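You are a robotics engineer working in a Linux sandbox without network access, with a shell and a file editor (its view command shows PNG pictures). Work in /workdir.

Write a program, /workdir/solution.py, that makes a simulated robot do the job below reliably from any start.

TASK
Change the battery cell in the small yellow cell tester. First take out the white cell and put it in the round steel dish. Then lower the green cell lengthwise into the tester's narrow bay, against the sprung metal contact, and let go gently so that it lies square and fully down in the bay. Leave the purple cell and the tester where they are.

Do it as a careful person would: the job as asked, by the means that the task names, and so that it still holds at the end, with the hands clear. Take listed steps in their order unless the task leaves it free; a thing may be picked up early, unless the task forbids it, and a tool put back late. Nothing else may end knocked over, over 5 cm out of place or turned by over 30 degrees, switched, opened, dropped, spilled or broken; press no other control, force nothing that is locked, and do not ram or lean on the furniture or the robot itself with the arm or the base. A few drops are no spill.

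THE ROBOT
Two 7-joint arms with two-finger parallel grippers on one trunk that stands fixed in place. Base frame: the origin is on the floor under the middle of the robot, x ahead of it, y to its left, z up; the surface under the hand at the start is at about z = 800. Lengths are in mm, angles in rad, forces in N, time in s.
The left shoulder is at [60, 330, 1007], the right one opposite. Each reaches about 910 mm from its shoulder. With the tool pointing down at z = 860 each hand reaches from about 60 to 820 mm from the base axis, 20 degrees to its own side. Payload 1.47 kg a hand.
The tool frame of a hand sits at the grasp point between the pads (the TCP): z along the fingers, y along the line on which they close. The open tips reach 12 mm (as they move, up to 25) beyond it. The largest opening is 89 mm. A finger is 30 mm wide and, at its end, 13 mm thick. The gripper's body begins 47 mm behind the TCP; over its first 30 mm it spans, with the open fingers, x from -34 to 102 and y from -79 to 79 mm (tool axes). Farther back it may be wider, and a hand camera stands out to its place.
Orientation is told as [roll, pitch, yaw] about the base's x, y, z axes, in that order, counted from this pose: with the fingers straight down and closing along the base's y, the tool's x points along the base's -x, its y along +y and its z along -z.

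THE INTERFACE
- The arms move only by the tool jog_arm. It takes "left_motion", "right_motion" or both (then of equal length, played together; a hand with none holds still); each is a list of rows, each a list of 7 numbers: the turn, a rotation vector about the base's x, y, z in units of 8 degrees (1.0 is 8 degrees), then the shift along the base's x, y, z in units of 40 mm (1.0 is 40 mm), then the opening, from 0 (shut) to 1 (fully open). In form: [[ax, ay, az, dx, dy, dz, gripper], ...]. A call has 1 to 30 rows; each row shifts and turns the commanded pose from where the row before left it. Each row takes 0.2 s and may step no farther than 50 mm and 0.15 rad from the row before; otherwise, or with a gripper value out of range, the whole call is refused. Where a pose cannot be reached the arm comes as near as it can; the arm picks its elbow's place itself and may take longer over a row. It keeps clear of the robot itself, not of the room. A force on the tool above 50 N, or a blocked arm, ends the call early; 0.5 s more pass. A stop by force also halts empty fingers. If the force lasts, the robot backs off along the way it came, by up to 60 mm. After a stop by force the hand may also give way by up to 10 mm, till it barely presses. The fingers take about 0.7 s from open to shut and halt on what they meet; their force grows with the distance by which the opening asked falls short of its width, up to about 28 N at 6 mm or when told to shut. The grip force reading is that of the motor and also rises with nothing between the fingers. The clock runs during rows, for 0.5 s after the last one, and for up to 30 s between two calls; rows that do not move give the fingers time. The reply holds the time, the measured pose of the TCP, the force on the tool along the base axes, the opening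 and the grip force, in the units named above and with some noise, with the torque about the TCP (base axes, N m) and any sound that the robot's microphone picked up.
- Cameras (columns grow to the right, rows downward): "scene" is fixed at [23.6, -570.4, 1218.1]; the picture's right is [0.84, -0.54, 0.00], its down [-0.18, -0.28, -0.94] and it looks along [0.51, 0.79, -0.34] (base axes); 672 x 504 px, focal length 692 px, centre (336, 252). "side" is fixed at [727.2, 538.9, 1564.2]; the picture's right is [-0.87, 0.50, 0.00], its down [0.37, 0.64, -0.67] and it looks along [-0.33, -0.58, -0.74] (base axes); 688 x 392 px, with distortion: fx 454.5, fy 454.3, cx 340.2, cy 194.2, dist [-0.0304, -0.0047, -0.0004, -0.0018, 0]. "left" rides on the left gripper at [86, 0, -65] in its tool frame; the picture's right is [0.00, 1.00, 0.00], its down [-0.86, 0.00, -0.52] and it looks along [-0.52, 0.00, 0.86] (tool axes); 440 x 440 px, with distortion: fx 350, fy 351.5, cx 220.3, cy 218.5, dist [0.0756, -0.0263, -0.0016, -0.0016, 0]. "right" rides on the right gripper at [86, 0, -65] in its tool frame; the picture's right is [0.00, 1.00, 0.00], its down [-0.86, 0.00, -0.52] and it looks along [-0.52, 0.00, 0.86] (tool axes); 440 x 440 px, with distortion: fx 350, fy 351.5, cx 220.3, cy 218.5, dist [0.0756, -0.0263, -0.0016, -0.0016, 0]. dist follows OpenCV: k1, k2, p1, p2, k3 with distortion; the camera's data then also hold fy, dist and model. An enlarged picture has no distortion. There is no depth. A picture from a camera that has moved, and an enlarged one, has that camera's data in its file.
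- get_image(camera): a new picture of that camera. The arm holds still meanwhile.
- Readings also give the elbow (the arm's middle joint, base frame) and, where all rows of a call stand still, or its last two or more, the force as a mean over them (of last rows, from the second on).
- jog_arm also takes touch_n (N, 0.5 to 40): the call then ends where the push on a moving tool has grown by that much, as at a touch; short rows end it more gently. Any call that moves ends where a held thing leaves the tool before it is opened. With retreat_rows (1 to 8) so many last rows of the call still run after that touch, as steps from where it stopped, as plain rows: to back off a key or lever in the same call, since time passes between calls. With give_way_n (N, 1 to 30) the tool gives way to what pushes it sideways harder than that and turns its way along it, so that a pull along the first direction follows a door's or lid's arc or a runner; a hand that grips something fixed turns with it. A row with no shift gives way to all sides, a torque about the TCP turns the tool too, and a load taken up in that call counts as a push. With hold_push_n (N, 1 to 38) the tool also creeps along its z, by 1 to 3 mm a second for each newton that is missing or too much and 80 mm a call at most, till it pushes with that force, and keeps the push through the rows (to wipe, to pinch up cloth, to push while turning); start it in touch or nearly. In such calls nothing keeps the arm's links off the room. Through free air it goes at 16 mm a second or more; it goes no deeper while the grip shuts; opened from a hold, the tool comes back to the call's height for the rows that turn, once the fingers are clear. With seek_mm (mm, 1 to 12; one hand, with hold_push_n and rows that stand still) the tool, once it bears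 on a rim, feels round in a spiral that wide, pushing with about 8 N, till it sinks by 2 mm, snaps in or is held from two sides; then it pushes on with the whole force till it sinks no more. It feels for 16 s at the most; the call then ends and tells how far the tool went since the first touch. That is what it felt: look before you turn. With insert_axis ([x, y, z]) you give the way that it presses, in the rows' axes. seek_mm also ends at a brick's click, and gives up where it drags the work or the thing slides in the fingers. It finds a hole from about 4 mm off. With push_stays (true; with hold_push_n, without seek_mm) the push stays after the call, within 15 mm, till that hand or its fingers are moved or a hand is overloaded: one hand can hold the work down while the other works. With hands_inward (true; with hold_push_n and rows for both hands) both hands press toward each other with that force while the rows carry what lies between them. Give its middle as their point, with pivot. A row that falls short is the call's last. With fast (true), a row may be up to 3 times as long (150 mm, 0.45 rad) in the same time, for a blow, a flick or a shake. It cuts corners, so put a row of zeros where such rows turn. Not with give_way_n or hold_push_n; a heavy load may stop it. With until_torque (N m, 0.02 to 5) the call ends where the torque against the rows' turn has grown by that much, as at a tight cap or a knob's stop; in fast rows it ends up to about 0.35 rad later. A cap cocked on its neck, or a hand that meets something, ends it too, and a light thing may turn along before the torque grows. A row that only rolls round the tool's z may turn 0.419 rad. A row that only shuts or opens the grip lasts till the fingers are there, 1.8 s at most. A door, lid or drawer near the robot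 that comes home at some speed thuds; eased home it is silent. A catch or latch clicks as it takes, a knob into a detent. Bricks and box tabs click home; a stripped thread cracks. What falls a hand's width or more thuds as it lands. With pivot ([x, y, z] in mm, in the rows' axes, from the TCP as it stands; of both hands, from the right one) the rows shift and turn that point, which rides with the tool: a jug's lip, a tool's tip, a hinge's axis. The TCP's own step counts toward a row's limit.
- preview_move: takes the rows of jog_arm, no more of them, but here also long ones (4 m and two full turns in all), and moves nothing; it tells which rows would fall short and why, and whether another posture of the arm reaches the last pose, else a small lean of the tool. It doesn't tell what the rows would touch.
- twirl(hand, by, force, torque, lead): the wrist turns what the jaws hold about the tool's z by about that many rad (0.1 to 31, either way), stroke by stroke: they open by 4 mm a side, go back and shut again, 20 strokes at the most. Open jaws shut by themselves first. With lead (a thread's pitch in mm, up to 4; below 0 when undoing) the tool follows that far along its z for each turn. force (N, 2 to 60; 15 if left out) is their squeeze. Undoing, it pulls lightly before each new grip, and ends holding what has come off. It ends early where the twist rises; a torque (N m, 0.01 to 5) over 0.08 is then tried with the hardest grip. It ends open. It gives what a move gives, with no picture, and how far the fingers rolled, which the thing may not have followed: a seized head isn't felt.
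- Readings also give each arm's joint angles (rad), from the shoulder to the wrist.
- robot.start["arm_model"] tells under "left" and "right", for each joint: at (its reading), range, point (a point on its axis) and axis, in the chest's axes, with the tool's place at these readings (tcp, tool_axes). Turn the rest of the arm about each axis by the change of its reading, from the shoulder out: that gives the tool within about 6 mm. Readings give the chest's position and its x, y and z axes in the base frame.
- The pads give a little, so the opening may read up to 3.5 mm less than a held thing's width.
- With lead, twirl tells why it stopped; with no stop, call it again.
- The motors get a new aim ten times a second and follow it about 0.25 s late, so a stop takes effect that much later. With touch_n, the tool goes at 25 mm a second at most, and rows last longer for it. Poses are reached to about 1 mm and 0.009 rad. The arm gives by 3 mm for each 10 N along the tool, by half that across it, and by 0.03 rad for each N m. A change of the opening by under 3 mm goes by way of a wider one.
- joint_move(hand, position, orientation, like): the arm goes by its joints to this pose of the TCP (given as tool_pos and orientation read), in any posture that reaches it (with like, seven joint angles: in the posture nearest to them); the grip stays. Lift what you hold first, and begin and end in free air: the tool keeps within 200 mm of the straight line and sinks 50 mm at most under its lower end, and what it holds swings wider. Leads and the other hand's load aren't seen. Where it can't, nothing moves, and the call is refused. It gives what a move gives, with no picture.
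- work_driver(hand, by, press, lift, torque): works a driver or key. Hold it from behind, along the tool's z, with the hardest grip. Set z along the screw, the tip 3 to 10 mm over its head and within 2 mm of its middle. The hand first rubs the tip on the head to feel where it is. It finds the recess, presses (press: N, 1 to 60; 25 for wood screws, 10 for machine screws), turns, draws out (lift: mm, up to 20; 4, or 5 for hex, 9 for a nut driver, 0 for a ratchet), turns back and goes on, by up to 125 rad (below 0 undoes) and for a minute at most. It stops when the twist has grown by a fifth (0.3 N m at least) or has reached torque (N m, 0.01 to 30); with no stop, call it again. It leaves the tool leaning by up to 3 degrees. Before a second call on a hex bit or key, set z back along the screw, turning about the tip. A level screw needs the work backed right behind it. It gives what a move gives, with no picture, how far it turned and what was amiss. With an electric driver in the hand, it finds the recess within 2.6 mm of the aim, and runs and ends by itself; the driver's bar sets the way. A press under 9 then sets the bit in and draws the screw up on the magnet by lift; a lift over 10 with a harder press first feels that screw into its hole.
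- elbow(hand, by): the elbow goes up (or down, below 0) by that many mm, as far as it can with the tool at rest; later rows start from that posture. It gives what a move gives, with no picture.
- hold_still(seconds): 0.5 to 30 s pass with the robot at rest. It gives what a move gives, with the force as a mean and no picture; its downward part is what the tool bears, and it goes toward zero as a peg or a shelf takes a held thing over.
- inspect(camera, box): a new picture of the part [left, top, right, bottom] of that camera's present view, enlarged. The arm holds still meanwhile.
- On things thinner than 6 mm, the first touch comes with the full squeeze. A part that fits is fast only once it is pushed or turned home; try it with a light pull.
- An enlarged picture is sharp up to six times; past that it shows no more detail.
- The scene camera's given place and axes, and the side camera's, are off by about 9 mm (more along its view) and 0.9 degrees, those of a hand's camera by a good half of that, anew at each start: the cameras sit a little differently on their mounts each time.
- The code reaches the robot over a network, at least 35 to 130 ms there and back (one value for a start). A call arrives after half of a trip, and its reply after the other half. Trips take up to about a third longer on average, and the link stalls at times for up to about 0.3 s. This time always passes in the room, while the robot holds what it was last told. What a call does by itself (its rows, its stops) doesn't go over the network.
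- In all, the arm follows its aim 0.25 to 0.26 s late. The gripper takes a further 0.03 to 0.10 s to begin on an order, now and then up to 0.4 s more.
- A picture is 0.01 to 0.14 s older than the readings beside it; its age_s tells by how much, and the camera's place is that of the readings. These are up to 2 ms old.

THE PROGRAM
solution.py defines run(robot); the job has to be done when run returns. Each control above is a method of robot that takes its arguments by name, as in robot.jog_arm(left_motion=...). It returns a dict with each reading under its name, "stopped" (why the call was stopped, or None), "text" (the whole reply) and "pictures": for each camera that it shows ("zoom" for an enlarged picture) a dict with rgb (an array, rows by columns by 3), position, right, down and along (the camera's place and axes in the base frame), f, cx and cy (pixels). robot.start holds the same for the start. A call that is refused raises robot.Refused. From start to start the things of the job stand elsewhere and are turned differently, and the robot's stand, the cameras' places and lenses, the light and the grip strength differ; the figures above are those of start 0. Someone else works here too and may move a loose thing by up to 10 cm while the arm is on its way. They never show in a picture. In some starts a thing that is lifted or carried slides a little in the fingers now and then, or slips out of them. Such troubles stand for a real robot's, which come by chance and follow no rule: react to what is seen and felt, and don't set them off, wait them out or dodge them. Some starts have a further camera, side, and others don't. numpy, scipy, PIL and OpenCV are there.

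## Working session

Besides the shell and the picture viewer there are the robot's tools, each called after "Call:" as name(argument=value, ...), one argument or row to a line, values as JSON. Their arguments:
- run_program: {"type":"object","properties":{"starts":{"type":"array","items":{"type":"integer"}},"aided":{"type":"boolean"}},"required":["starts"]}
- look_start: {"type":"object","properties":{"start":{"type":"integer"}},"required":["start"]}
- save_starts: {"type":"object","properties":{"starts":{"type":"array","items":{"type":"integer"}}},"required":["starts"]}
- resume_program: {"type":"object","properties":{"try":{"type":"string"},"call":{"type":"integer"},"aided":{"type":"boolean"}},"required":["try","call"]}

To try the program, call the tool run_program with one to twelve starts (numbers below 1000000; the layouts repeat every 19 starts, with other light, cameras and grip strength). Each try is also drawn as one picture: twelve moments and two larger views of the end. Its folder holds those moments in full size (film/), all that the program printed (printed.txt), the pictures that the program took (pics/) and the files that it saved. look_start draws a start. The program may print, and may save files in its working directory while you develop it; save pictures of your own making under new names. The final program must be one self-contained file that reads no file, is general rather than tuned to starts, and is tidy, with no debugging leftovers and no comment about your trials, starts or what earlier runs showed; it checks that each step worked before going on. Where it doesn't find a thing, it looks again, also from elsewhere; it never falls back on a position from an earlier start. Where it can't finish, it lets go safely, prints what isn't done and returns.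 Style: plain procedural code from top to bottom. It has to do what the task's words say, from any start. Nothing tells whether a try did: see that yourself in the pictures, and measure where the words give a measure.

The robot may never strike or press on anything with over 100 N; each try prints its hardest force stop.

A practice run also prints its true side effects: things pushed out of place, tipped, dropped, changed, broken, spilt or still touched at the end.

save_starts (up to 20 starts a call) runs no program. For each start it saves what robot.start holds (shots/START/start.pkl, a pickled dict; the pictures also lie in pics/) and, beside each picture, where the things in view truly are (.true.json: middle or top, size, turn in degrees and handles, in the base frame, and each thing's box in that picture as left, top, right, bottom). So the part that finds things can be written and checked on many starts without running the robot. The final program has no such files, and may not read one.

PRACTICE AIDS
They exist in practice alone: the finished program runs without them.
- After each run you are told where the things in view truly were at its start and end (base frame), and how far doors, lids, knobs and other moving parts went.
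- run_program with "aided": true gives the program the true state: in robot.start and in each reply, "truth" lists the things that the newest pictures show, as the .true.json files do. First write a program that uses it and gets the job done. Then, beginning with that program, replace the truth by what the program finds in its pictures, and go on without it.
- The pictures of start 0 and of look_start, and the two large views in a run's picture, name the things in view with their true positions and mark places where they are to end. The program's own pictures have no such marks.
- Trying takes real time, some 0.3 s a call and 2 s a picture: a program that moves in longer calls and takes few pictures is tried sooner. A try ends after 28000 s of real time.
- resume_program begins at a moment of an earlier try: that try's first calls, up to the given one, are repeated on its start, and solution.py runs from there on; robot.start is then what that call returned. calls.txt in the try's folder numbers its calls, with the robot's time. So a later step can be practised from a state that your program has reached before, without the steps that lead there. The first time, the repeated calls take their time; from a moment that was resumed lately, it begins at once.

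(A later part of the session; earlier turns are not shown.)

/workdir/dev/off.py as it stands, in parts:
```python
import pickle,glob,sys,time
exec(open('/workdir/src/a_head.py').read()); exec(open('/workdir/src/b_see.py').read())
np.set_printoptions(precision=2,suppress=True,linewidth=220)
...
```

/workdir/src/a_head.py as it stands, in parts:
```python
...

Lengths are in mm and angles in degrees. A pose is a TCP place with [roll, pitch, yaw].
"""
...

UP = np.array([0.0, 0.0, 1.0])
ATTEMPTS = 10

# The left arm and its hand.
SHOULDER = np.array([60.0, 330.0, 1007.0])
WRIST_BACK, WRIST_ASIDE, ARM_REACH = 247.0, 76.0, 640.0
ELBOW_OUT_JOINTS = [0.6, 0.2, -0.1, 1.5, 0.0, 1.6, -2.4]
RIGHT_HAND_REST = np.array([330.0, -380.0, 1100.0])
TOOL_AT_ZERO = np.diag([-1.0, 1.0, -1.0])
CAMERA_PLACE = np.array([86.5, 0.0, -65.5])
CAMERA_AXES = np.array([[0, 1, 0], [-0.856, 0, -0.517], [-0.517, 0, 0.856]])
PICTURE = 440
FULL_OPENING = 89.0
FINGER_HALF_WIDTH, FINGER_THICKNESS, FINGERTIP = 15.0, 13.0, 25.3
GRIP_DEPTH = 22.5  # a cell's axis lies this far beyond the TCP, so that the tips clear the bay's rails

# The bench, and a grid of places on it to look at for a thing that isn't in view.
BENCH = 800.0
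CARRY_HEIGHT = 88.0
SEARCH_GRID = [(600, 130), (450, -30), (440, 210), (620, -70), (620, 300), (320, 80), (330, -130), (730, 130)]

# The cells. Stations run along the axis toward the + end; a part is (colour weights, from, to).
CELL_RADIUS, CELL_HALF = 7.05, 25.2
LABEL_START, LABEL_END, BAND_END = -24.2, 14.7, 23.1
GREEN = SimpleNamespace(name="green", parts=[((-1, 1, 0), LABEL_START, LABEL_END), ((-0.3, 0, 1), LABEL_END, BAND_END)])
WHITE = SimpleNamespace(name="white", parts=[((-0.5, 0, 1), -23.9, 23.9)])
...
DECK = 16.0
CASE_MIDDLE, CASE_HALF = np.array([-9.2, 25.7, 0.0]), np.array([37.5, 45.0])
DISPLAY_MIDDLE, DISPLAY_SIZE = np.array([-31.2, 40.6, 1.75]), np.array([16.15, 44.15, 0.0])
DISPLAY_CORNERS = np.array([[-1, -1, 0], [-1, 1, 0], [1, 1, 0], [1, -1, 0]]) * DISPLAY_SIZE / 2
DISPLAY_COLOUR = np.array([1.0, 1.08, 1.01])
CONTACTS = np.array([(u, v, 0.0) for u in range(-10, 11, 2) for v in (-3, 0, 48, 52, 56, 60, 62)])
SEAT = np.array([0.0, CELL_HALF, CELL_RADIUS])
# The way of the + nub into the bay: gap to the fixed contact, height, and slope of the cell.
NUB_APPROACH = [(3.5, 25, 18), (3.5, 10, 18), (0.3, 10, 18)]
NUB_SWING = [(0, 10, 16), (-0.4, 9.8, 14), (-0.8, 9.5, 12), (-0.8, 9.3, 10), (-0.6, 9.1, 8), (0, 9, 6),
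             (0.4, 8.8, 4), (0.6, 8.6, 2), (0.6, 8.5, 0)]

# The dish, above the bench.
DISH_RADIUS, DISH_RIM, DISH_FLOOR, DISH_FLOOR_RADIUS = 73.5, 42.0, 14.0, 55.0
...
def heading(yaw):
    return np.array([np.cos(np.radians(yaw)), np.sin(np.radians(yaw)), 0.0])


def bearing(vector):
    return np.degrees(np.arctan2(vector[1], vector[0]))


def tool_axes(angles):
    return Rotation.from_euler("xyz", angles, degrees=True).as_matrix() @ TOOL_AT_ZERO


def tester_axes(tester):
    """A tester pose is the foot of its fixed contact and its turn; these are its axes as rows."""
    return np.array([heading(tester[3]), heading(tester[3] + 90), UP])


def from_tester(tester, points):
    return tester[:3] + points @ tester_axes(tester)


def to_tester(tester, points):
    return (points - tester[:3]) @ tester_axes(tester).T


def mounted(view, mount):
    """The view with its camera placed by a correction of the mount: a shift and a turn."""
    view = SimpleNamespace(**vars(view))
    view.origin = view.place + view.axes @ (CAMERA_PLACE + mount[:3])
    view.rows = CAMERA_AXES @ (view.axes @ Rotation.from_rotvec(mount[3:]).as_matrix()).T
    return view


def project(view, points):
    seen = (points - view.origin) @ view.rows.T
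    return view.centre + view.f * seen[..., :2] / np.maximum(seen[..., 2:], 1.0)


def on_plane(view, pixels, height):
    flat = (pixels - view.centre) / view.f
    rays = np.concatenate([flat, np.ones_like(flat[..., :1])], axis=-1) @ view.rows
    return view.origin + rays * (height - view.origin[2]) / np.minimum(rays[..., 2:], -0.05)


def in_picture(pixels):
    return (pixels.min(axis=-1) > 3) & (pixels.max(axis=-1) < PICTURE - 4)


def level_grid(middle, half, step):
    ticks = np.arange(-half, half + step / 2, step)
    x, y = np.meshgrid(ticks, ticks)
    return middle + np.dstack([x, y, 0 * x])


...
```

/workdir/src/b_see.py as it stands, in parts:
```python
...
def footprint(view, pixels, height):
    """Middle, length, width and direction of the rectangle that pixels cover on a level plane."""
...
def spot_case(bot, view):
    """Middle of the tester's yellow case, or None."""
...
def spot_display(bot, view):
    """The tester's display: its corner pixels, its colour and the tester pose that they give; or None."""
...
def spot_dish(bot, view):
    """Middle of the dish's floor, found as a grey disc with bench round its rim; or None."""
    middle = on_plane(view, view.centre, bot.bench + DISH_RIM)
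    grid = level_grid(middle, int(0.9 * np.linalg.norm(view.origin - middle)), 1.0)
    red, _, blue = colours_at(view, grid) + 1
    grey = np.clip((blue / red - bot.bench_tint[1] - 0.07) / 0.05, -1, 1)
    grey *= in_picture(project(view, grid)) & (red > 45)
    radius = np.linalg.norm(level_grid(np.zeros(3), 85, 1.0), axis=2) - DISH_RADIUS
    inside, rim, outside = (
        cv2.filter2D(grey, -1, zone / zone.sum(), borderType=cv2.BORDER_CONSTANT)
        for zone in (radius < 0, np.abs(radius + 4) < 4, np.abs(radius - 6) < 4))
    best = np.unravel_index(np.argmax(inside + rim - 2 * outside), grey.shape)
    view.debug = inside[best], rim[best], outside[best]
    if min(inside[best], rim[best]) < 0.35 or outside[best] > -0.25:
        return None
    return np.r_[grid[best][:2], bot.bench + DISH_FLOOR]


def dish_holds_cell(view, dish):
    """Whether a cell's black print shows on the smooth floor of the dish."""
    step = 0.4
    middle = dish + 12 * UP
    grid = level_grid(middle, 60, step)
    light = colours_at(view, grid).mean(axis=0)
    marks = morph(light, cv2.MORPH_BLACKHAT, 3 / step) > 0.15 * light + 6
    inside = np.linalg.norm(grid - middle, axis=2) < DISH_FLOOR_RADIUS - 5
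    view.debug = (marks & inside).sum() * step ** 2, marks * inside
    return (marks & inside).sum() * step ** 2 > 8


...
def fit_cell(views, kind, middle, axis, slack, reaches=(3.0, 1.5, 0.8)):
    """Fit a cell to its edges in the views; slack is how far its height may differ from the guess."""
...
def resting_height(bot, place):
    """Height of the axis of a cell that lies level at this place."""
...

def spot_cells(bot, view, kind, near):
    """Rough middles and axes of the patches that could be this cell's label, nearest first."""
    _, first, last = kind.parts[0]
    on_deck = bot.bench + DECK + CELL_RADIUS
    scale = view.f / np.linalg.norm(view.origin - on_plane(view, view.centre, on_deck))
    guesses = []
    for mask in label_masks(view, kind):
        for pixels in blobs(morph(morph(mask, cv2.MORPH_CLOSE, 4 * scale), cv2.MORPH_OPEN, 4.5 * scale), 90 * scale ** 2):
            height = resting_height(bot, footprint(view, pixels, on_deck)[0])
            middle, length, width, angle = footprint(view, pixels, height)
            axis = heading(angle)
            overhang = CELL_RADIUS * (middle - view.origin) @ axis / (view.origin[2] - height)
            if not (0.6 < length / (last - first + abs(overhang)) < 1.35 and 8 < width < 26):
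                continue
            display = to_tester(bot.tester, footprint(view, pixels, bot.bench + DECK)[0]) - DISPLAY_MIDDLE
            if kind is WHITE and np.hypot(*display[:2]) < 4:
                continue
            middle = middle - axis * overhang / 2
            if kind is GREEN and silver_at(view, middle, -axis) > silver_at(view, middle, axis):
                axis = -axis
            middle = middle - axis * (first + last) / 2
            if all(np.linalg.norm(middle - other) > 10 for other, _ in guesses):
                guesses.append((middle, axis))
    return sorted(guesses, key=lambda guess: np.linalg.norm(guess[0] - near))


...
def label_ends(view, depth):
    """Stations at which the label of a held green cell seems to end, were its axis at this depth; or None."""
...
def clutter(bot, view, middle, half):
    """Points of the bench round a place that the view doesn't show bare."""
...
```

View /workdir/pics/t.png

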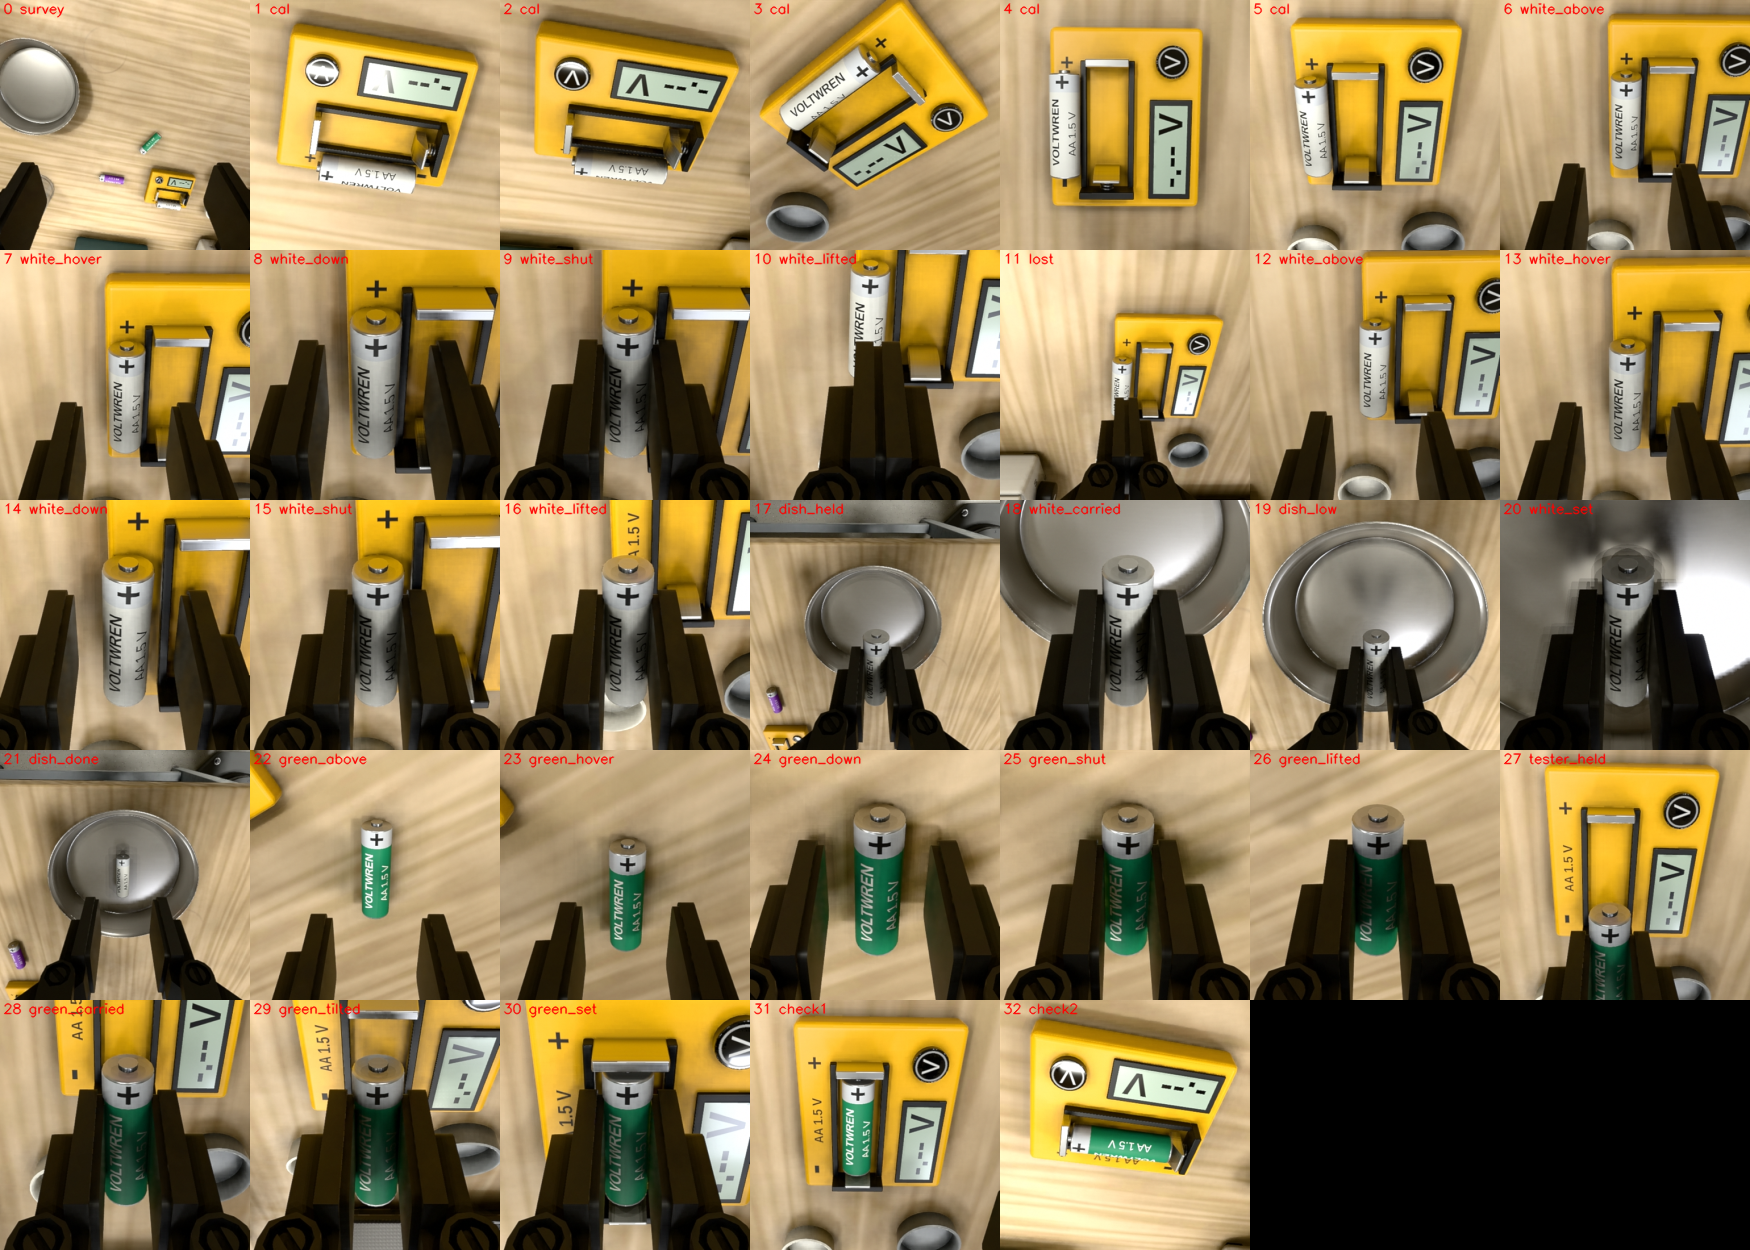

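```bash
cd /workdir && python - <<'EOF'
import re
s=open('src/a_head.py').read()
s=s.replace('''Lengths are in mm and angles in degrees. A pose is a TCP place with [roll, pitch, yaw].''','''Lengths are in mm and angles in degrees. A pose of the hand is [x, y, z, roll, pitch, yaw].''')
s=s.replace('''UP = np.array([0.0, 0.0, 1.0])
''','''UP = np.array([0.0, 0.0, 1.0])
RAISE = np.array([0.0, 0.0, 1.0, 0.0, 0.0, 0.0])
''')
s=s.replace('''RIGHT_HAND_REST =''','''LEAST_YAW = -15.0
RIGHT_HAND_REST =''')
s=s.replace('''# The bench, and a grid of places on it to look at for a thing that isn't in view.
BENCH = 800.0
CARRY_HEIGHT = 88.0
SEARCH_GRID = [(600, 130), (450, -30), (440, 210), (620, -70), (620, 300), (320, 80), (330, -130), (730, 130)]
''','''# Grasps, best first: turn against the cell, offset of the cell along the tool's x, opening.
GRASPS = [(turn + back, offset, opening)
          for turn, offset, opening in [(0, 0, 30), (0, 0, 22), (0, 12, 24), (0, -12, 24), (0, 24, 24), (0, -24, 24),
                                        (90, 0, 62), (90, 10, 62), (90, -10, 62)]
          for back in (0, 180)]
# Views of the tester for calibrating the camera: yaw, tilt, distance.
CALIBRATION_VIEWS = [(10, 0, 280), (10, -12, 170), (170, 20, 170), (90, 25, 170), (90, 0, 160),
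                     (50, 10, 250), (130, 10, 170), (30, 20, 160)]

# The bench, heights of the TCP above it, and a grid of places to look at for a thing that isn't in view.
BENCH = 800.0
CARRY_HEIGHT, FREE_HEIGHT = 88.0, 150.0
SEARCH_GRID = [(540, 50), (420, -60), (440, 210), (620, -70), (620, 280), (330, 80), (720, 130)]
''')
open('src/a_head.py','w').write(s)
s=open('src/b_see.py').read()
s=s.replace('''    view.debug = inside[best], rim[best], outside[best]
''','').replace('''    view.debug = (marks & inside).sum() * step ** 2, marks * inside
''','')
s=s.replace('''            display = to_tester(bot.tester, footprint(view, pixels, bot.bench + DECK)[0]) - DISPLAY_MIDDLE
            if kind is WHITE and np.hypot(*display[:2]) < 4:
                continue
''','''            if not in_picture(pixels).all() or kind is WHITE and on_pale_thing(bot, view, pixels):
                continue
''')
s=s.replace('''def spot_cells(bot''','''def on_pale_thing(bot, view, pixels):
    """Whether a patch is the tester's display or a part of the dish."""
    display = to_tester(bot.tester, footprint(view, pixels, bot.bench + DECK)[0]) - DISPLAY_MIDDLE
    dish = footprint(view, pixels, bot.bench + DISH_RIM)[0] - bot.dish
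    return np.hypot(*display[:2]) < 4 or np.hypot(*dish[:2]) < DISH_RADIUS + 2


def spot_cells(bot''')
open('src/b_see.py','w').write(s)
EOF
cat > src/c_move.py <<'EOF'


# ---------------------------------------------------------------- moving the hand

def note_reading(bot, reply):
    bot.measured = np.r_[reply["left_tool_pos"], np.degrees(reply["left_orientation"])]
    bot.measured[5] = bot.pose[5] + (bot.measured[5] - bot.pose[5] + 180) % 360 - 180
    bot.width = reply["left_gripper_width"]


def holding(bot):
    return bot.opening == 0 and bot.width > 8


def aim(point, target, yaw, tilt=0.0, may_tilt=True):
    """Pose that puts a point of the tool on a target; it leans toward the shoulder where the reach demands it."""
    inward = heading(bearing(SHOULDER - target))
    bend = np.array([-heading(yaw + 90) @ inward, may_tilt * heading(yaw) @ inward, 0])
    for lean in range(40):
        angles = np.array([0, tilt, (yaw - LEAST_YAW) % 360 + LEAST_YAW]) + lean * bend
        place = target - tool_axes(angles) @ point
        wrist = (place - SHOULDER) @ tool_axes(angles) - [0, 0, WRIST_BACK]
        if np.hypot(np.hypot(*wrist[:2]) - WRIST_ASIDE, wrist[2]) < ARM_REACH:
            break
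    return np.r_[place, angles]


def follow(bot, poses, step=30.0, rest=2, **options):
    """Take the hand through poses in steps of this length; whether it got to the last one."""
    path = [bot.pose]
    for pose in poses:
        change = pose - path[-1]
        count = np.ceil(max(1, np.linalg.norm(change[:3]) / step, np.linalg.norm(change[3:]) / 7.5))
        path.extend(np.linspace(path[-1], pose, int(count) + 1)[1:])
    path.extend(path[-1:] * rest)
    for first in range(1, len(path), 30):
        rows = []
        for pose in path[first:first + 30]:
            turn = Rotation.from_matrix(tool_axes(pose[3:]) @ tool_axes(bot.pose[3:]).T).as_rotvec(degrees=True)
            rows.append(np.r_[turn / 8, (pose - bot.pose)[:3] / 40, bot.opening / FULL_OPENING].round(6).tolist())
            bot.pose = pose
        reply = bot.robot.jog_arm(left_motion=rows, **options)
        note_reading(bot, reply)
        miss = bot.measured - bot.pose
        if reply["stopped"] or np.linalg.norm(miss) > 6:
            bot.pose = bot.measured
            if reply["stopped"] and not options and "left the tool" not in reply["stopped"]:
                raise RuntimeError("the arm met an obstacle")
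            return False
    if rest and np.linalg.norm(reply["left_ft_force"]) < 1.5:
        # The robot's own aim isn't reported: keep the reckoning of it close to the readings.
        bot.pose = bot.pose + miss * [0.3, 0.3, 0.3, 0.2, 0.2, 0.2]
    return True


def set_opening(bot, opening):
    bot.opening = opening
    follow(bot, [bot.pose], rest=3)


def trim(bot, pose):
    """Nudge the hand, which moves in steps of about 1 mm, until it reads close to a pose."""
    for _ in range(8):
        miss = (pose - bot.measured)[:3]
        if np.hypot(*miss[:2]) <= 1.0 and abs(miss[2]) <= 0.4:
            return
        follow(bot, [bot.pose + np.r_[0.5 * miss, 0, 0, 0]], rest=0)


def no_lower(pose, height):
    return pose + RAISE * max(0.0, height - pose[2])


def rise(bot, clearance):
    """Go straight up to this height above the bench, if the hand is lower."""
    if bot.pose[2] < bot.bench + clearance - 5:
        above = aim(np.zeros(3), np.r_[bot.pose[:2], bot.bench + clearance], bot.pose[5], bot.pose[4])
        above[5] = bot.pose[5]
        follow(bot, [above], step=10 if holding(bot) else 20)


def travel(bot, pose):
    """Go to a pose over the things on the bench and feel the way down; an empty hand opens fully on the way."""
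    far = np.hypot(*(pose - bot.pose)[:2]) > 60 or abs(pose[5] - bot.pose[5]) > 30
    rise(bot, FREE_HEIGHT if far and not holding(bot) else CARRY_HEIGHT - 10)
    loaded = holding(bot)
    bot.opening = 0 if loaded else FULL_OPENING
    above = no_lower(pose, bot.bench + (CARRY_HEIGHT if loaded else FREE_HEIGHT))
    if far and not follow(bot, [above], step=20 if loaded else 30):
        return False
    if far and above[2] - pose[2] < 0.5 or follow(bot, [pose], step=10, touch_n=4):
        return True
    follow(bot, [bot.pose + 15 * RAISE], step=10)
    return False


def lower(bot, pose, slow):
    """Feel the way down to a pose, slowly over the last stretch; whether it got there without a touch."""
    return (follow(bot, [pose + slow * RAISE], step=4, rest=0, touch_n=2.5)
            and follow(bot, [pose], step=1.5, touch_n=2.5))


def release(bot):
    set_opening(bot, bot.width + 9)
    follow(bot, [bot.pose + 30 * RAISE], step=8)


def get_ready(bot):
    """Take the right hand out of the way, and the left arm into a posture in which the wrist can turn all round."""
    way = RIGHT_HAND_REST - bot.robot.start["right_tool_pos"]
    count = int(np.linalg.norm(way) / 30) + 1
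    bot.robot.jog_arm(right_motion=[[0, 0, 0, *(way / count / 40).tolist(), 1]] * count)
    for x, y in SEARCH_GRID:
        bot.pose = viewpoint(np.array([x, y, bot.bench]), 10, 12, 380)
        try:
            reply = bot.robot.joint_move(hand="left", position=bot.pose[:3].tolist(),
                                         orientation=np.radians(bot.pose[3:]).tolist(), like=ELBOW_OUT_JOINTS)
        except bot.robot.Refused:
            continue
        note_reading(bot, reply)
        bot.pose = bot.measured
        return
    note_reading(bot, bot.robot.start)
    bot.pose = bot.measured


# ---------------------------------------------------------------- looking

def viewpoint(target, yaw, tilt, distance):
    """Pose from which the camera has a target in the middle of its picture."""
    return aim(CAMERA_PLACE + distance * CAMERA_AXES[2], target, yaw, tilt)


def look(bot, target, half):
    """A view, free of distortion and colour cast, of what lies within `half` of a target."""
    lens = bot.robot.start["pictures"]["left"]
    view = mounted(SimpleNamespace(place=bot.measured[:3], axes=tool_axes(bot.measured[3:]), f=lens["f"],
                                   centre=np.array([lens["cx"], lens["cy"]])), bot.mount)
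    size = int(min(PICTURE, 2 * half * view.f / np.linalg.norm(target - view.origin)))
    left, top = np.clip(project(view, target) - size / 2, 0, PICTURE - size).astype(int).tolist()
    picture = bot.robot.inspect(camera="left", box=[left, top, left + size, top + size])["pictures"]["zoom"]
    view.f, view.centre = picture["f"], np.array([picture["cx"], picture["cy"]])
    balanced = np.minimum(picture["rgb"] / bot.white, 255 / bot.white.max())
    view.rgb = cv2.GaussianBlur(balanced.astype(np.float32), (0, 0), 0.8)
    return view


def look_at(bot, target, yaw, tilt, distance, half):
    travel(bot, viewpoint(target, yaw, tilt, distance))
    return look(bot, target, half)


def search_plan(bot, near):
    """Places and yaws for wide views: where a thing was last, then all over the bench, each from two sides."""
    places = [np.array([x, y, bot.bench]) for x, y in SEARCH_GRID]
    places.sort(key=lambda place: np.linalg.norm(place - near))
    last = np.r_[near[:2], bot.bench]
    return [(last, 10), (last, 90)] + [(place, yaw) for yaw in (10, 90) for place in places]


def find_tester(bot):
    """Look round for the tester and note roughly how it lies; the wide view that showed it."""
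    for place, yaw in search_plan(bot, bot.tester[:3]):
        overview = look_at(bot, place, yaw, 12, 380, 380)
        case = spot_case(bot, overview)
        display = None if case is None else spot_display(bot, look_at(bot, case, yaw, 0, 280, 100))
        if display:
            bot.tester = display.tester
            return overview
    raise RuntimeError("the tester wasn't found")


def corner_misses(unknowns, displays):
    corners = from_tester(unknowns[6:], DISPLAY_MIDDLE + DISPLAY_CORNERS)
    return np.ravel([project(mounted(display.view, unknowns[:6]), corners) - display.corners for display in displays])


def calibrate(bot):
    """Find the tester and, from views of its display, the camera's mount, the bench's height and the colour cast."""
    for _ in range(3):
        overview = find_tester(bot)
        displays = []
        for yaw, tilt, distance in CALIBRATION_VIEWS:
            display = spot_display(bot, look_at(bot, from_tester(bot.tester, CASE_MIDDLE), yaw, tilt, distance, 64))
            if display:
                displays.append(display)
                bot.tester = display.tester
            if len(displays) == 5:
                break
        if len(displays) < 4:
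            continue
        fit = least_squares(corner_misses, np.r_[bot.mount, bot.tester], args=(displays,), x_scale="jac")
        if np.sqrt(np.mean(fit.fun ** 2)) < 1.2:
            bot.mount, bot.tester, bot.bench = fit.x[:6], fit.x[6:], fit.x[8] - DECK
            bot.white = np.median([display.colour / display.colour[0] for display in displays], axis=0) / DISPLAY_COLOUR
            colours = overview.rgb.reshape(-1, 3) / bot.white + 1
            bot.bench_tint = np.median(colours[:, 1:] / colours[:, :1], axis=0)
            return
    raise RuntimeError("the views of the tester don't agree")


def measure_tester(bot):
    """Measure the tester's pose afresh from above its bay, and look round for it if it has gone."""
    for _ in range(3):
        for tilt in (0, 10, -8):
            display = spot_display(bot, look_at(bot, from_tester(bot.tester, BAY_VIEW), bot.tester[3] + 90, tilt, 165, 62))
            if display:
                moved = np.linalg.norm((display.tester - bot.tester)[:2])
                bot.tester = display.tester
                if moved < 8:
                    return
        find_tester(bot)
    raise RuntimeError("the tester couldn't be measured")


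def find_dish(bot):
    for place, yaw in search_plan(bot, bot.dish):
        dish = spot_dish(bot, look_at(bot, place, yaw, 12, 380, 380))
        dish = None if dish is None else spot_dish(bot, look_at(bot, dish, 90, 10, 240, 240))
        if dish is not None:
            bot.dish = dish
            return
    raise RuntimeError("the dish wasn't found")


def measure_dish(bot, yaw, tilt, distance):
    """Measure the dish's place afresh from above it, and look round for it if it has gone; the view of it."""
    for _ in range(4):
        view = look_at(bot, bot.dish, yaw, tilt, distance, 105)
        dish = spot_dish(bot, view)
        if dish is None:
            find_dish(bot)
            continue
        moved, bot.dish = np.linalg.norm(dish - bot.dish), dish
        if moved < 8:
            return view
    raise RuntimeError("the dish couldn't be measured")


def examine(bot, kind, middle, axis):
    """Measure a cell from close by, from above and along its axis; None if it isn't there."""
    yaw = bearing(-axis) if kind is GREEN else (bearing(axis) - LEAST_YAW) % 180 + LEAST_YAW
    above = look_at(bot, middle, yaw, 25, 167, 66)
    guesses = spot_cells(bot, above, kind, middle)
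    if not guesses:
        return None
    cell = fit_cell([above], kind, *guesses[0], 0.02)
    if kind is WHITE and cell.axis @ heading(yaw) > 0:
        cell.axis = -cell.axis
    along = look_at(bot, cell.middle, bearing(-cell.axis), 0, 167, 62)
    cell = fit_cell([above, along], kind, cell.middle, cell.axis, 10, (6, 3, 1.5, 0.8))
    height = cell.middle[2] - resting_height(bot, cell.middle)
    if cell.match < 0.5 or height < -3:
        return None
    level = abs(height) < 1.5 and abs(cell.axis[2]) < 0.06
    if level:
        cell = fit_cell([along], kind, cell.middle - height * UP, heading(bearing(cell.axis)), 0.02, (1.5, 0.8))
    cell.level, cell.view = level, above
    return cell


def find_cell(bot, kind):
    """Look for a cell, first where it was last seen or held, and measure it."""
    near = bot.last_place[kind.name]
    for place, yaw in search_plan(bot, near):
        overview = look_at(bot, place, yaw, 12, 310, 310)
        for middle, axis in spot_cells(bot, overview, kind, near)[:3]:
            cell = examine(bot, kind, middle, axis)
            if cell:
                bot.last_place[kind.name], bot.overview = cell.middle, overview
                return cell
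    raise RuntimeError(f"the {kind.name} cell wasn't found")


def label_in_hand(bot, depth):
    return label_ends(look(bot, bot.measured[:3] + tool_axes(bot.measured[3:]) @ [-4, 0, depth - CELL_RADIUS], 40), depth)


def place_in_hand(bot, grip):
    """The held cell's middle in the tool's axes, from how its label has moved since the grasp; or None."""
    ends = label_in_hand(bot, grip.middle[2]) if holding(bot) else None
    if ends is None:
        return None
    camera = CAMERA_PLACE + bot.mount[:3]
    nearer = np.ptp(grip.ends) / np.ptp(ends)
    seen = camera + nearer * ([ends[1], 0, grip.middle[2] - CELL_RADIUS] - camera)
    return np.array([grip.middle[0] + seen[0] - grip.ends[1], 0, seen[2] + CELL_RADIUS])
EOF
cat > src/d_task.py <<'EOF'


# ---------------------------------------------------------------- handling the cells

def obstacles_round(bot, cell):
    """Points round a cell that the fingertips have to keep off."""
    points = from_tester(bot.tester, CONTACTS)
    if resting_height(bot, cell.middle) > bot.bench + CELL_RADIUS:
        return points
    taken = clutter(bot, cell.view, cell.middle, 54)
    along, across, _ = np.abs((taken - cell.middle) @ tool_axes([0, 0, bearing(cell.axis)])).T
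    return np.vstack([points, taken[(along > CELL_HALF + 5) | (across > CELL_RADIUS + 2.5)]])


def choose_grasp(bot, cell):
    """The best of the grasps not yet in vain here that leaves the fingers room, and the pose for it."""
    obstacles = obstacles_round(bot, cell)
    target = np.r_[cell.middle[:2], resting_height(bot, cell.middle)]
    choices = []
    for grasp in GRASPS:
        turn, offset, opening = grasp
        depth = GRIP_DEPTH - (3 if turn % 180 else 0)
        pose = aim([offset, 0, depth], target, bearing(-cell.axis) + turn)
        x, y, _ = np.abs((obstacles - pose[:3]) @ tool_axes([0, 0, pose[5]])).T
        room = np.maximum(x - FINGER_HALF_WIDTH, y - opening / 2 - FINGER_THICKNESS).min()
        failures = sum(grasp == failed and np.linalg.norm(place - cell.middle) < 6 for failed, place in bot.failed_grasps)
        choices.append((min(room, 3) - 0.5 * np.hypot(*pose[3:5]) - 8 * failures, grasp, pose))
    return max(choices, key=lambda choice: choice[0])[1:]


def grasp_cell(bot, kind):
    """Find a cell and shut the fingers on it; how it is gripped, or None."""
    cell = find_cell(bot, kind)
    grasp, pose = choose_grasp(bot, cell)
    if travel(bot, no_lower(pose, pose[2] + 53)):
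        set_opening(bot, grasp[2])
        free = lower(bot, pose + 0.5 * RAISE, 5)
        if free:
            trim(bot, pose)
        middle = (cell.middle - bot.measured[:3]) @ tool_axes(bot.measured[3:]) * [1, 0, 1]
        if middle[2] < FINGERTIP - 0.5:
            set_opening(bot, 0)
            if holding(bot):
                return SimpleNamespace(middle=middle, square=free and cell.level and grasp[:2] == (0, 0))
            set_opening(bot, grasp[2])
    bot.failed_grasps.append((grasp, cell.middle))
    return None


def set_down(bot, place):
    """Lower the held cell onto a surface at this place and let go; whether it met the surface there."""
    pose = aim([0, 0, GRIP_DEPTH + CELL_RADIUS], place, bot.pose[5])
    if not travel(bot, no_lower(pose, bot.bench + CARRY_HEIGHT)) or lower(bot, pose - 8 * RAISE, 14):
        return False
    if not holding(bot) or bot.measured[2] > pose[2] + 20:
        return False
    release(bot)
    return True


def set_aside(bot):
    """Lay the held cell on the nearest stretch of bare bench."""
    middle = on_plane(bot.overview, bot.overview.centre, bot.bench)
    places = level_grid(middle, 130, 10).reshape(-1, 3)
    room, _ = cKDTree(clutter(bot, bot.overview, middle, 190)).query(places)
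    way = np.linalg.norm(places - bot.measured[:3], axis=1) + np.linalg.norm(places - SHOULDER, axis=1)
    if not set_down(bot, places[np.argmax(np.minimum(room, 60) - 0.03 * way)]) and holding(bot):
        raise RuntimeError("there is no room to lay the cell down")


def move_white_to_dish(bot):
    bot.last_place["white"] = from_tester(bot.tester, SEAT)
    for _ in range(ATTEMPTS):
        if not grasp_cell(bot, WHITE):
            continue
        rise(bot, CARRY_HEIGHT)
        for _ in range(3):
            if holding(bot) and travel(bot, viewpoint(bot.dish, 90, 0, 165)):
                measure_dish(bot, 90, 0, 165)
                if holding(bot):
                    set_down(bot, bot.dish)
        if holding(bot):
            raise RuntimeError("the dish's floor wasn't reached")
        bot.last_place["white"] = bot.measured[:3]
        if any(dish_holds_cell(measure_dish(bot, yaw, 20, 200), bot.dish) for yaw in (90, 10)):
            return
    raise RuntimeError("the white cell couldn't be moved")


def nub_poses(bot, middle, steps):
    """Poses of the hand that take the + nub of the held cell through these steps into the bay."""
    return [aim(middle + [CELL_HALF, 0, 0], from_tester(bot.tester, np.array([0, gap, height])),
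                bot.tester[3] + 90, -slope, may_tilt=False) for gap, height, slope in steps]


def lower_into_bay(bot, grip):
    """Set the + end at the fixed contact, swing the - end down the sprung one, and let go once the cell is down."""
    if not travel(bot, viewpoint(from_tester(bot.tester, BAY_VIEW), bot.tester[3] + 90, 0, 165)):
        return
    measure_tester(bot)
    if not holding(bot) or not follow(bot, nub_poses(bot, grip.middle, NUB_APPROACH[:1]), step=10):
        return
    middle = place_in_hand(bot, grip)
    if middle is None or np.abs(middle - [0, 0, GRIP_DEPTH]).max() > 3.5:
        return
    if (follow(bot, nub_poses(bot, middle, NUB_APPROACH), step=3, touch_n=4)
            and follow(bot, nub_poses(bot, middle, NUB_SWING), step=3, touch_n=6)):
        follow(bot, nub_poses(bot, middle, NUB_DOWN), step=0.7, touch_n=3)
        if holding(bot):
            release(bot)


def seat_error(bot):
    """How far the green cell's ends lie from their seats, in the tester's axes; None if it isn't in the bay."""
    measure_tester(bot)
    seat, axis = from_tester(bot.tester, SEAT), -heading(bot.tester[3] + 90)
    views = [look_at(bot, seat, bot.tester[3] + yaw, tilt, 165, 50) for yaw, tilt in ((90, 0), (90, 25), (10, -12))]
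    cell = fit_cell(views, GREEN, seat, axis, 10, (6, 3, 1.5, 0.8))
    error = (cell.middle - seat + np.outer([1, -1], CELL_HALF * (cell.axis - axis))) @ tester_axes(bot.tester).T
    return np.abs(error).max(axis=0) if cell.match > 0.4 else None


def press_home(bot):
    """Press the cell down into the bay with the shut fingertips."""
    pose = aim([0, 0, FINGERTIP + CELL_RADIUS], from_tester(bot.tester, SEAT), bot.tester[3] + 90, may_tilt=False)
    if travel(bot, pose + 35 * RAISE):
        set_opening(bot, 0)
        if follow(bot, [pose + 10 * RAISE], step=4, rest=0, touch_n=4):
            follow(bot, [pose - 4 * RAISE], step=0.8, touch_n=7)
        follow(bot, [pose + 35 * RAISE], step=8)


def green_is_seated(bot):
    """Look whether the cell lies square and fully down in the bay; press it home if it stands proud there."""
    for presses_left in (2, 1, 0):
        error = seat_error(bot)
        if error is None or (error > [3, 4, 10]).any():
            return False
        if (error < [2.5, 1.5, 0.8]).all():
            return True
        if presses_left:
            press_home(bot)
    return False


def move_green_to_bay(bot):
    bot.last_place["green"] = np.r_[SEARCH_GRID[0], bot.bench]
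    for _ in range(ATTEMPTS):
        grip = grasp_cell(bot, GREEN)
        if not grip:
            continue
        grip.ends = label_in_hand(bot, grip.middle[2]) if grip.square else None
        rise(bot, CARRY_HEIGHT)
        if holding(bot) and grip.ends is not None and np.abs(grip.ends - grip.middle[0] - [LABEL_START, LABEL_END]).max() < 2:
            lower_into_bay(bot, grip)
        if holding(bot):
            set_aside(bot)
        bot.last_place["green"] = bot.measured[:3]
        if np.hypot(*(to_tester(bot.tester, bot.measured[:3]) - SEAT)[:2]) < 30 and green_is_seated(bot):
            return
    raise RuntimeError("the green cell couldn't be seated")


def withdraw(bot):
    """Put down whatever the hand still holds, gently, and take the hand clear."""
    if holding(bot):
        lower(bot, bot.pose + RAISE * (bot.bench + FINGERTIP - bot.pose[2]), 0)
        release(bot)
    travel(bot, viewpoint(np.r_[SEARCH_GRID[0], bot.bench], 10, 12, 380))


def run(robot):
    middle = np.r_[SEARCH_GRID[0], BENCH]
    bot = SimpleNamespace(robot=robot, opening=FULL_OPENING, width=FULL_OPENING, mount=np.zeros(6), white=np.ones(3),
                          bench=BENCH, tester=np.r_[middle, 0], dish=middle, last_place={}, failed_grasps=[])
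    to_do = ["put the white cell in the dish", "seat the green cell in the tester's bay"]
    try:
        get_ready(bot)
        calibrate(bot)
        find_dish(bot)
        move_white_to_dish(bot)
        to_do.pop(0)
        move_green_to_bay(bot)
        print("Done: the white cell is in the dish and the green cell is seated in the bay.")
    except (RuntimeError, ValueError, robot.Refused) as trouble:
        print(f"Not done: {'; '.join(to_do)} ({trouble}).")
    try:
        withdraw(bot)
    except (RuntimeError, robot.Refused) as trouble:
        print(f"Not done: take the hand clear ({trouble}).")
EOF
python - <<'EOF'
s=open('/workdir/src/a_head.py').read()
s=s.replace('''SEAT = np.array([0.0, CELL_HALF, CELL_RADIUS])
''','''SEAT = np.array([0.0, CELL_HALF, CELL_RADIUS])
BAY_VIEW = np.array([0.0, 42.0, 0.0])
''').replace('''(0.6, 8.5, 0)]
''','''(0.6, 8.5, 0)]
NUB_DOWN = [(0.6, 2, 0)]
''')
open('/workdir/src/a_head.py','w').write(s)
EOF
cat > dev/wrap.py <<'EOF'


# ======== development wrapper (never in the final file)
import pickle, sys, traceback
np.set_printoptions(precision=1, suppress=True, linewidth=200)
LOG, TR, DBG = [], {}, SimpleNamespace(t=0, pic=None, bot=None, stop=None)
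NAMES = dict(green='green battery cell', white='white battery cell')
class Spy:
    def __init__(s, r): s.r = r; s.start = r.start; s.Refused = r.Refused
    def __getattr__(s, n):
        def call(**k):
            q = getattr(s.r, n)(**k)
            for t in q.get('truth', []) or []: TR[t['name']] = t
            DBG.t = q.get('time_s', DBG.t)
            if n == 'inspect': DBG.pic = q
            if n == 'jog_arm':
                DBG.stop = q['stopped']; DBG.force = q['left_ft_force']
            return q
        return call
def say(*a): print(f'{DBG.t:.0f}', *a)
def tc(kind):
    t = TR.get(NAMES[kind.name]); return np.array(t['centre']) if t else np.full(3, np.nan)
def wrap(name, after):
    f = globals()[name]
    def g(*a, **k):
        r = f(*a, **k); after(r, *a, **k); return r
    globals()[name] = g
def stack(): return [f.name for f in traceback.extract_stack() if f.name in globals() and f.name not in ('g', 'stack', 'wrap', 'run', 'look_at', 'look')]
def a_look(v, bot, target, half):
    DBG.bot = bot
    LOG.append(dict(tag=[n for n in stack() if n != 'a_look'][-1], t=DBG.t, pic={k: DBG.pic['pictures']['zoom'][k] for k in ('rgb', 'f', 'cx', 'cy')}, pose=(v.place, v.axes), target=target, width=bot.width,
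                    truth={t['name']: t for t in DBG.pic.get('truth', []) or []}, bot={k: np.copy(getattr(bot, k)) for k in ('mount', 'white', 'bench', 'tester', 'dish', 'bench_tint') if hasattr(bot, k)}))
wrap('look', a_look)
def a_follow(r, bot, poses, **k):
    if not r:
        s = [n for n in stack() if n not in ('a_follow',)]
        say('stop', '/'.join(s[-2:]), 'short', (bot.measured - poses[-1])[:3], 'w', bot.width, 'SLIP' if 'left the tool' in (DBG.stop or '') else ('' if DBG.stop else 'UNREACHED'))
wrap('follow', a_follow)
wrap('calibrate', lambda r, bot: say('cal', bot.tester.round(2).tolist(), 'mount', bot.mount[:3], len(LOG)))
wrap('examine', lambda r, bot, kind, m, a: say('exam', len(LOG), kind.name, m, None if r is None else (f'match {r.match:.2f} level {r.level} err', str(r.middle - tc(kind)), f'slope {np.degrees(r.axis[2]):.1f}')))
wrap('choose_grasp', lambda r, bot, cell: r[0] == GRASPS[0] and abs(r[1][3:5]).max() < .1 or say('grasp', *r))
wrap('grasp_cell', lambda r, bot, kind: say('grip', None if r is None else (str(r.middle), r.square), bot.width))
wrap('place_in_hand', lambda r, bot, grip: say('inhand', r, 'true', (tc(GREEN) - bot.measured[:3]) @ tool_axes(bot.measured[3:]), 'ref', grip.ends - grip.middle[0] - [LABEL_START, LABEL_END]))
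wrap('seat_error', lambda r, bot: say('seat', r, to_tester(bot.tester, tc(GREEN)) - SEAT, bot.tester))
wrap('set_aside', lambda r, bot: say('aside', bot.measured))
wrap('dish_holds_cell', lambda r, v, d: r or say('dish empty'))
_run = run
def run(robot):
    try: _run(Spy(robot))
    except Exception: traceback.print_exc(file=sys.stdout)
    say('end', len(LOG))
    pickle.dump(LOG, open('log.pkl', 'wb'))
EOF
cat > mk.sh <<'EOF'
#!/bin/bash
# mk.sh [extra files]: build solution.py from the parts
cd /workdir && cat src/a_head.py src/b_see.py src/c_move.py src/d_task.py "$@" > solution.py && python -m py_compile solution.py && wc -l solution.py
EOF
chmod +x mk.sh && ./mk.sh dev/wrap.py && python - <<'EOF'
exec(open('/workdir/solution.py').read())
for T in [(669.25,144.3),(719.25,94.3),(719.25,144.3),(719.25,194.3),(669.25,94.3)]:
    t=np.r_[T,816,0]; bot=SimpleNamespace(tester=t)
    print(T)
    for v in CALIBRATION_VIEWS[:5]: print('  ',v,viewpoint(from_tester(t,CASE_MIDDLE),*v))
    w=from_tester(t,np.array([20,27,7.]))
    print('  white',aim([0,0,22.5],w,90),viewpoint(w,90,25,167),viewpoint(w,90,0,167),aim(np.zeros(3),w*[1,1,0]+[0,0,888],90),aim(np.zeros(3),w*[1,1,0]+[0,0,950],90))
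    print('  ins',[p[3].round(1) for p in nub_poses(bot,np.array([0,0,22.5]),NUB_APPROACH+NUB_SWING)])
EOF
```

```text
917 solution.py
(669.25, 144.3)
   (10, 0, 280) [602.7 159.9 990.2   0.    0.   10. ]
   (10, -12, 170) [642.3 166.9 894.    0.  -12.   10. ]
   (170, 20, 170) [634.4 174.5 891.7   0.   20.  170. ]
   (90, 25, 170) [660.  202.6 889.1   0.   25.   90. ]
   (90, 0, 160) [660.  173.8 887.5   0.    0.   90. ]
  white [689.2 171.3 845.5   0.    0.   90. ] [689.2 204.2 893.1   0.   25.   90. ] [689.2 171.5 900.5   0.    0.   90. ] [689.2 171.3 888.    0.    0.   90. ] [689.2 171.3 950.    0.    0.   90. ]
  ins [np.float64(0.0), np.float64(0.0), np.float64(0.0), np.float64(0.0), np.float64(0.0), np.float64(0.0), np.float64(0.0), np.float64(0.0), np.float64(0.0), np.float64(0.0), np.float64(0.0), np.float64(0.0)]
(719.25, 94.3)
   (10, 0, 280) [652.7 109.9 990.2   0.    0.   10. ]
   (10, -12, 170) [692.3 116.9 894.    0.  -12.   10. ]
   (170, 20, 170) [684.4 124.5 891.7   0.   20.  170. ]
   (90, 25, 170) [710.  152.6 889.1   0.   25.   90. ]
   (90, 0, 160) [710.  123.8 887.5   0.    0.   90. ]
  white [738.9 121.4 845.5  -1.    0.3  90. ] [739.2 154.2 893.1   0.   25.   90. ] [736.7 122.3 900.4  -1.9   0.6  90. ] [739.2 121.3 888.   -1.9   0.6  90. ] [739.2 121.3 950.   -4.8   1.5  90. ]
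  ins [np.float64(-3.8), np.float64(-2.8), np.float64(-3.8), np.float64(-2.8), np.float64(-1.9), np.float64(-0.9), np.float64(0.0), np.float64(0.0), np.float64(0.0), np.float64(0.0), np.float64(0.0), np.float64(0.0)]
(719.25, 144.3)
   (10, 0, 280) [652.7 159.9 990.2   0.    0.   10. ]
   (10, -12, 170) [692.3 166.9 894.    0.  -12.   10. ]
   (170, 20, 170) [684.4 174.5 891.7   0.   20.  170. ]
   (90, 25, 170) [710.  202.6 889.1   0.   25.   90. ]
   (90, 0, 160) [710.  173.8 887.5   0.    0.   90. ]
  white [739.2 171.3 845.5   0.    0.   90. ] [739.2 204.2 893.1   0.   25.   90. ] [739.2 171.5 900.5   0.    0.   90. ] [739.2 171.3 888.    0.    0.   90. ] [739.2 171.3 950.   -2.9   0.7  90. ]
  ins [np.float64(0.0), np.float64(0.0), np.float64(0.0), np.float64(0.0), np.float64(0.0), np.float64(0.0), np.float64(0.0), np.float64(0.0), np.float64(0.0), np.float64(0.0), np.float64(0.0), np.float64(0.0)]
(719.25, 194.3)
   (10, 0, 280) [652.7 209.9 990.2   0.    0.   10. ]
   (10, -12, 170) [692.3 216.9 894.    0.  -12.   10. ]
   (170, 20, 170) [684.4 224.5 891.7   0.   20.  170. ]
   (90, 25, 170) [710.  252.6 889.1   0.   25.   90. ]
   (90, 0, 160) [710.  223.8 887.5   0.    0.   90. ]
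  white [739.2 221.3 845.5   0.    0.   90. ] [739.2 254.2 893.1   0.   25.   90. ] [739.2 221.5 900.5   0.    0.   90. ] [739.2 221.3 888.    0.    0.   90. ] [739.2 221.3 950.   -1.    0.2  90. ]
  ins [np.float64(0.0), np.float64(0.0), np.float64(0.0), np.float64(0.0), np.float64(0.0), np.float64(0.0), np.float64(0.0), np.float64(0.0), np.float64(0.0), np.float64(0.0), np.float64(0.0), np.float64(0.0)]
(669.25, 94.3)
   (10, 0, 280) [602.7 109.9 990.2   0.    0.   10. ]
   (10, -12, 170) [642.3 116.9 894.    0.  -12.   10. ]
   (170, 20, 170) [634.4 124.5 891.7   0.   20.  170. ]
   (90, 25, 170) [660.  152.6 889.1   0.   25.   90. ]
   (90, 0, 160) [660.  123.8 887.5   0.    0.   90. ]
  white [689.2 121.3 845.5   0.    0.   90. ] [689.2 154.2 893.1   0.   25.   90. ] [689.2 121.5 900.5   0.    0.   90. ] [689.2 121.3 888.    0.    0.   90. ] [689.2 121.3 950.    0.    0.   90. ]
  ins [np.float64(0.0), np.float64(0.0), np.float64(0.0), np.float64(0.0), np.float64(0.0), np.float64(0.0), np.float64(0.0), np.float64(0.0), np.float64(0.0), np.float64(0.0), np.float64(0.0), np.float64(0.0)]
```

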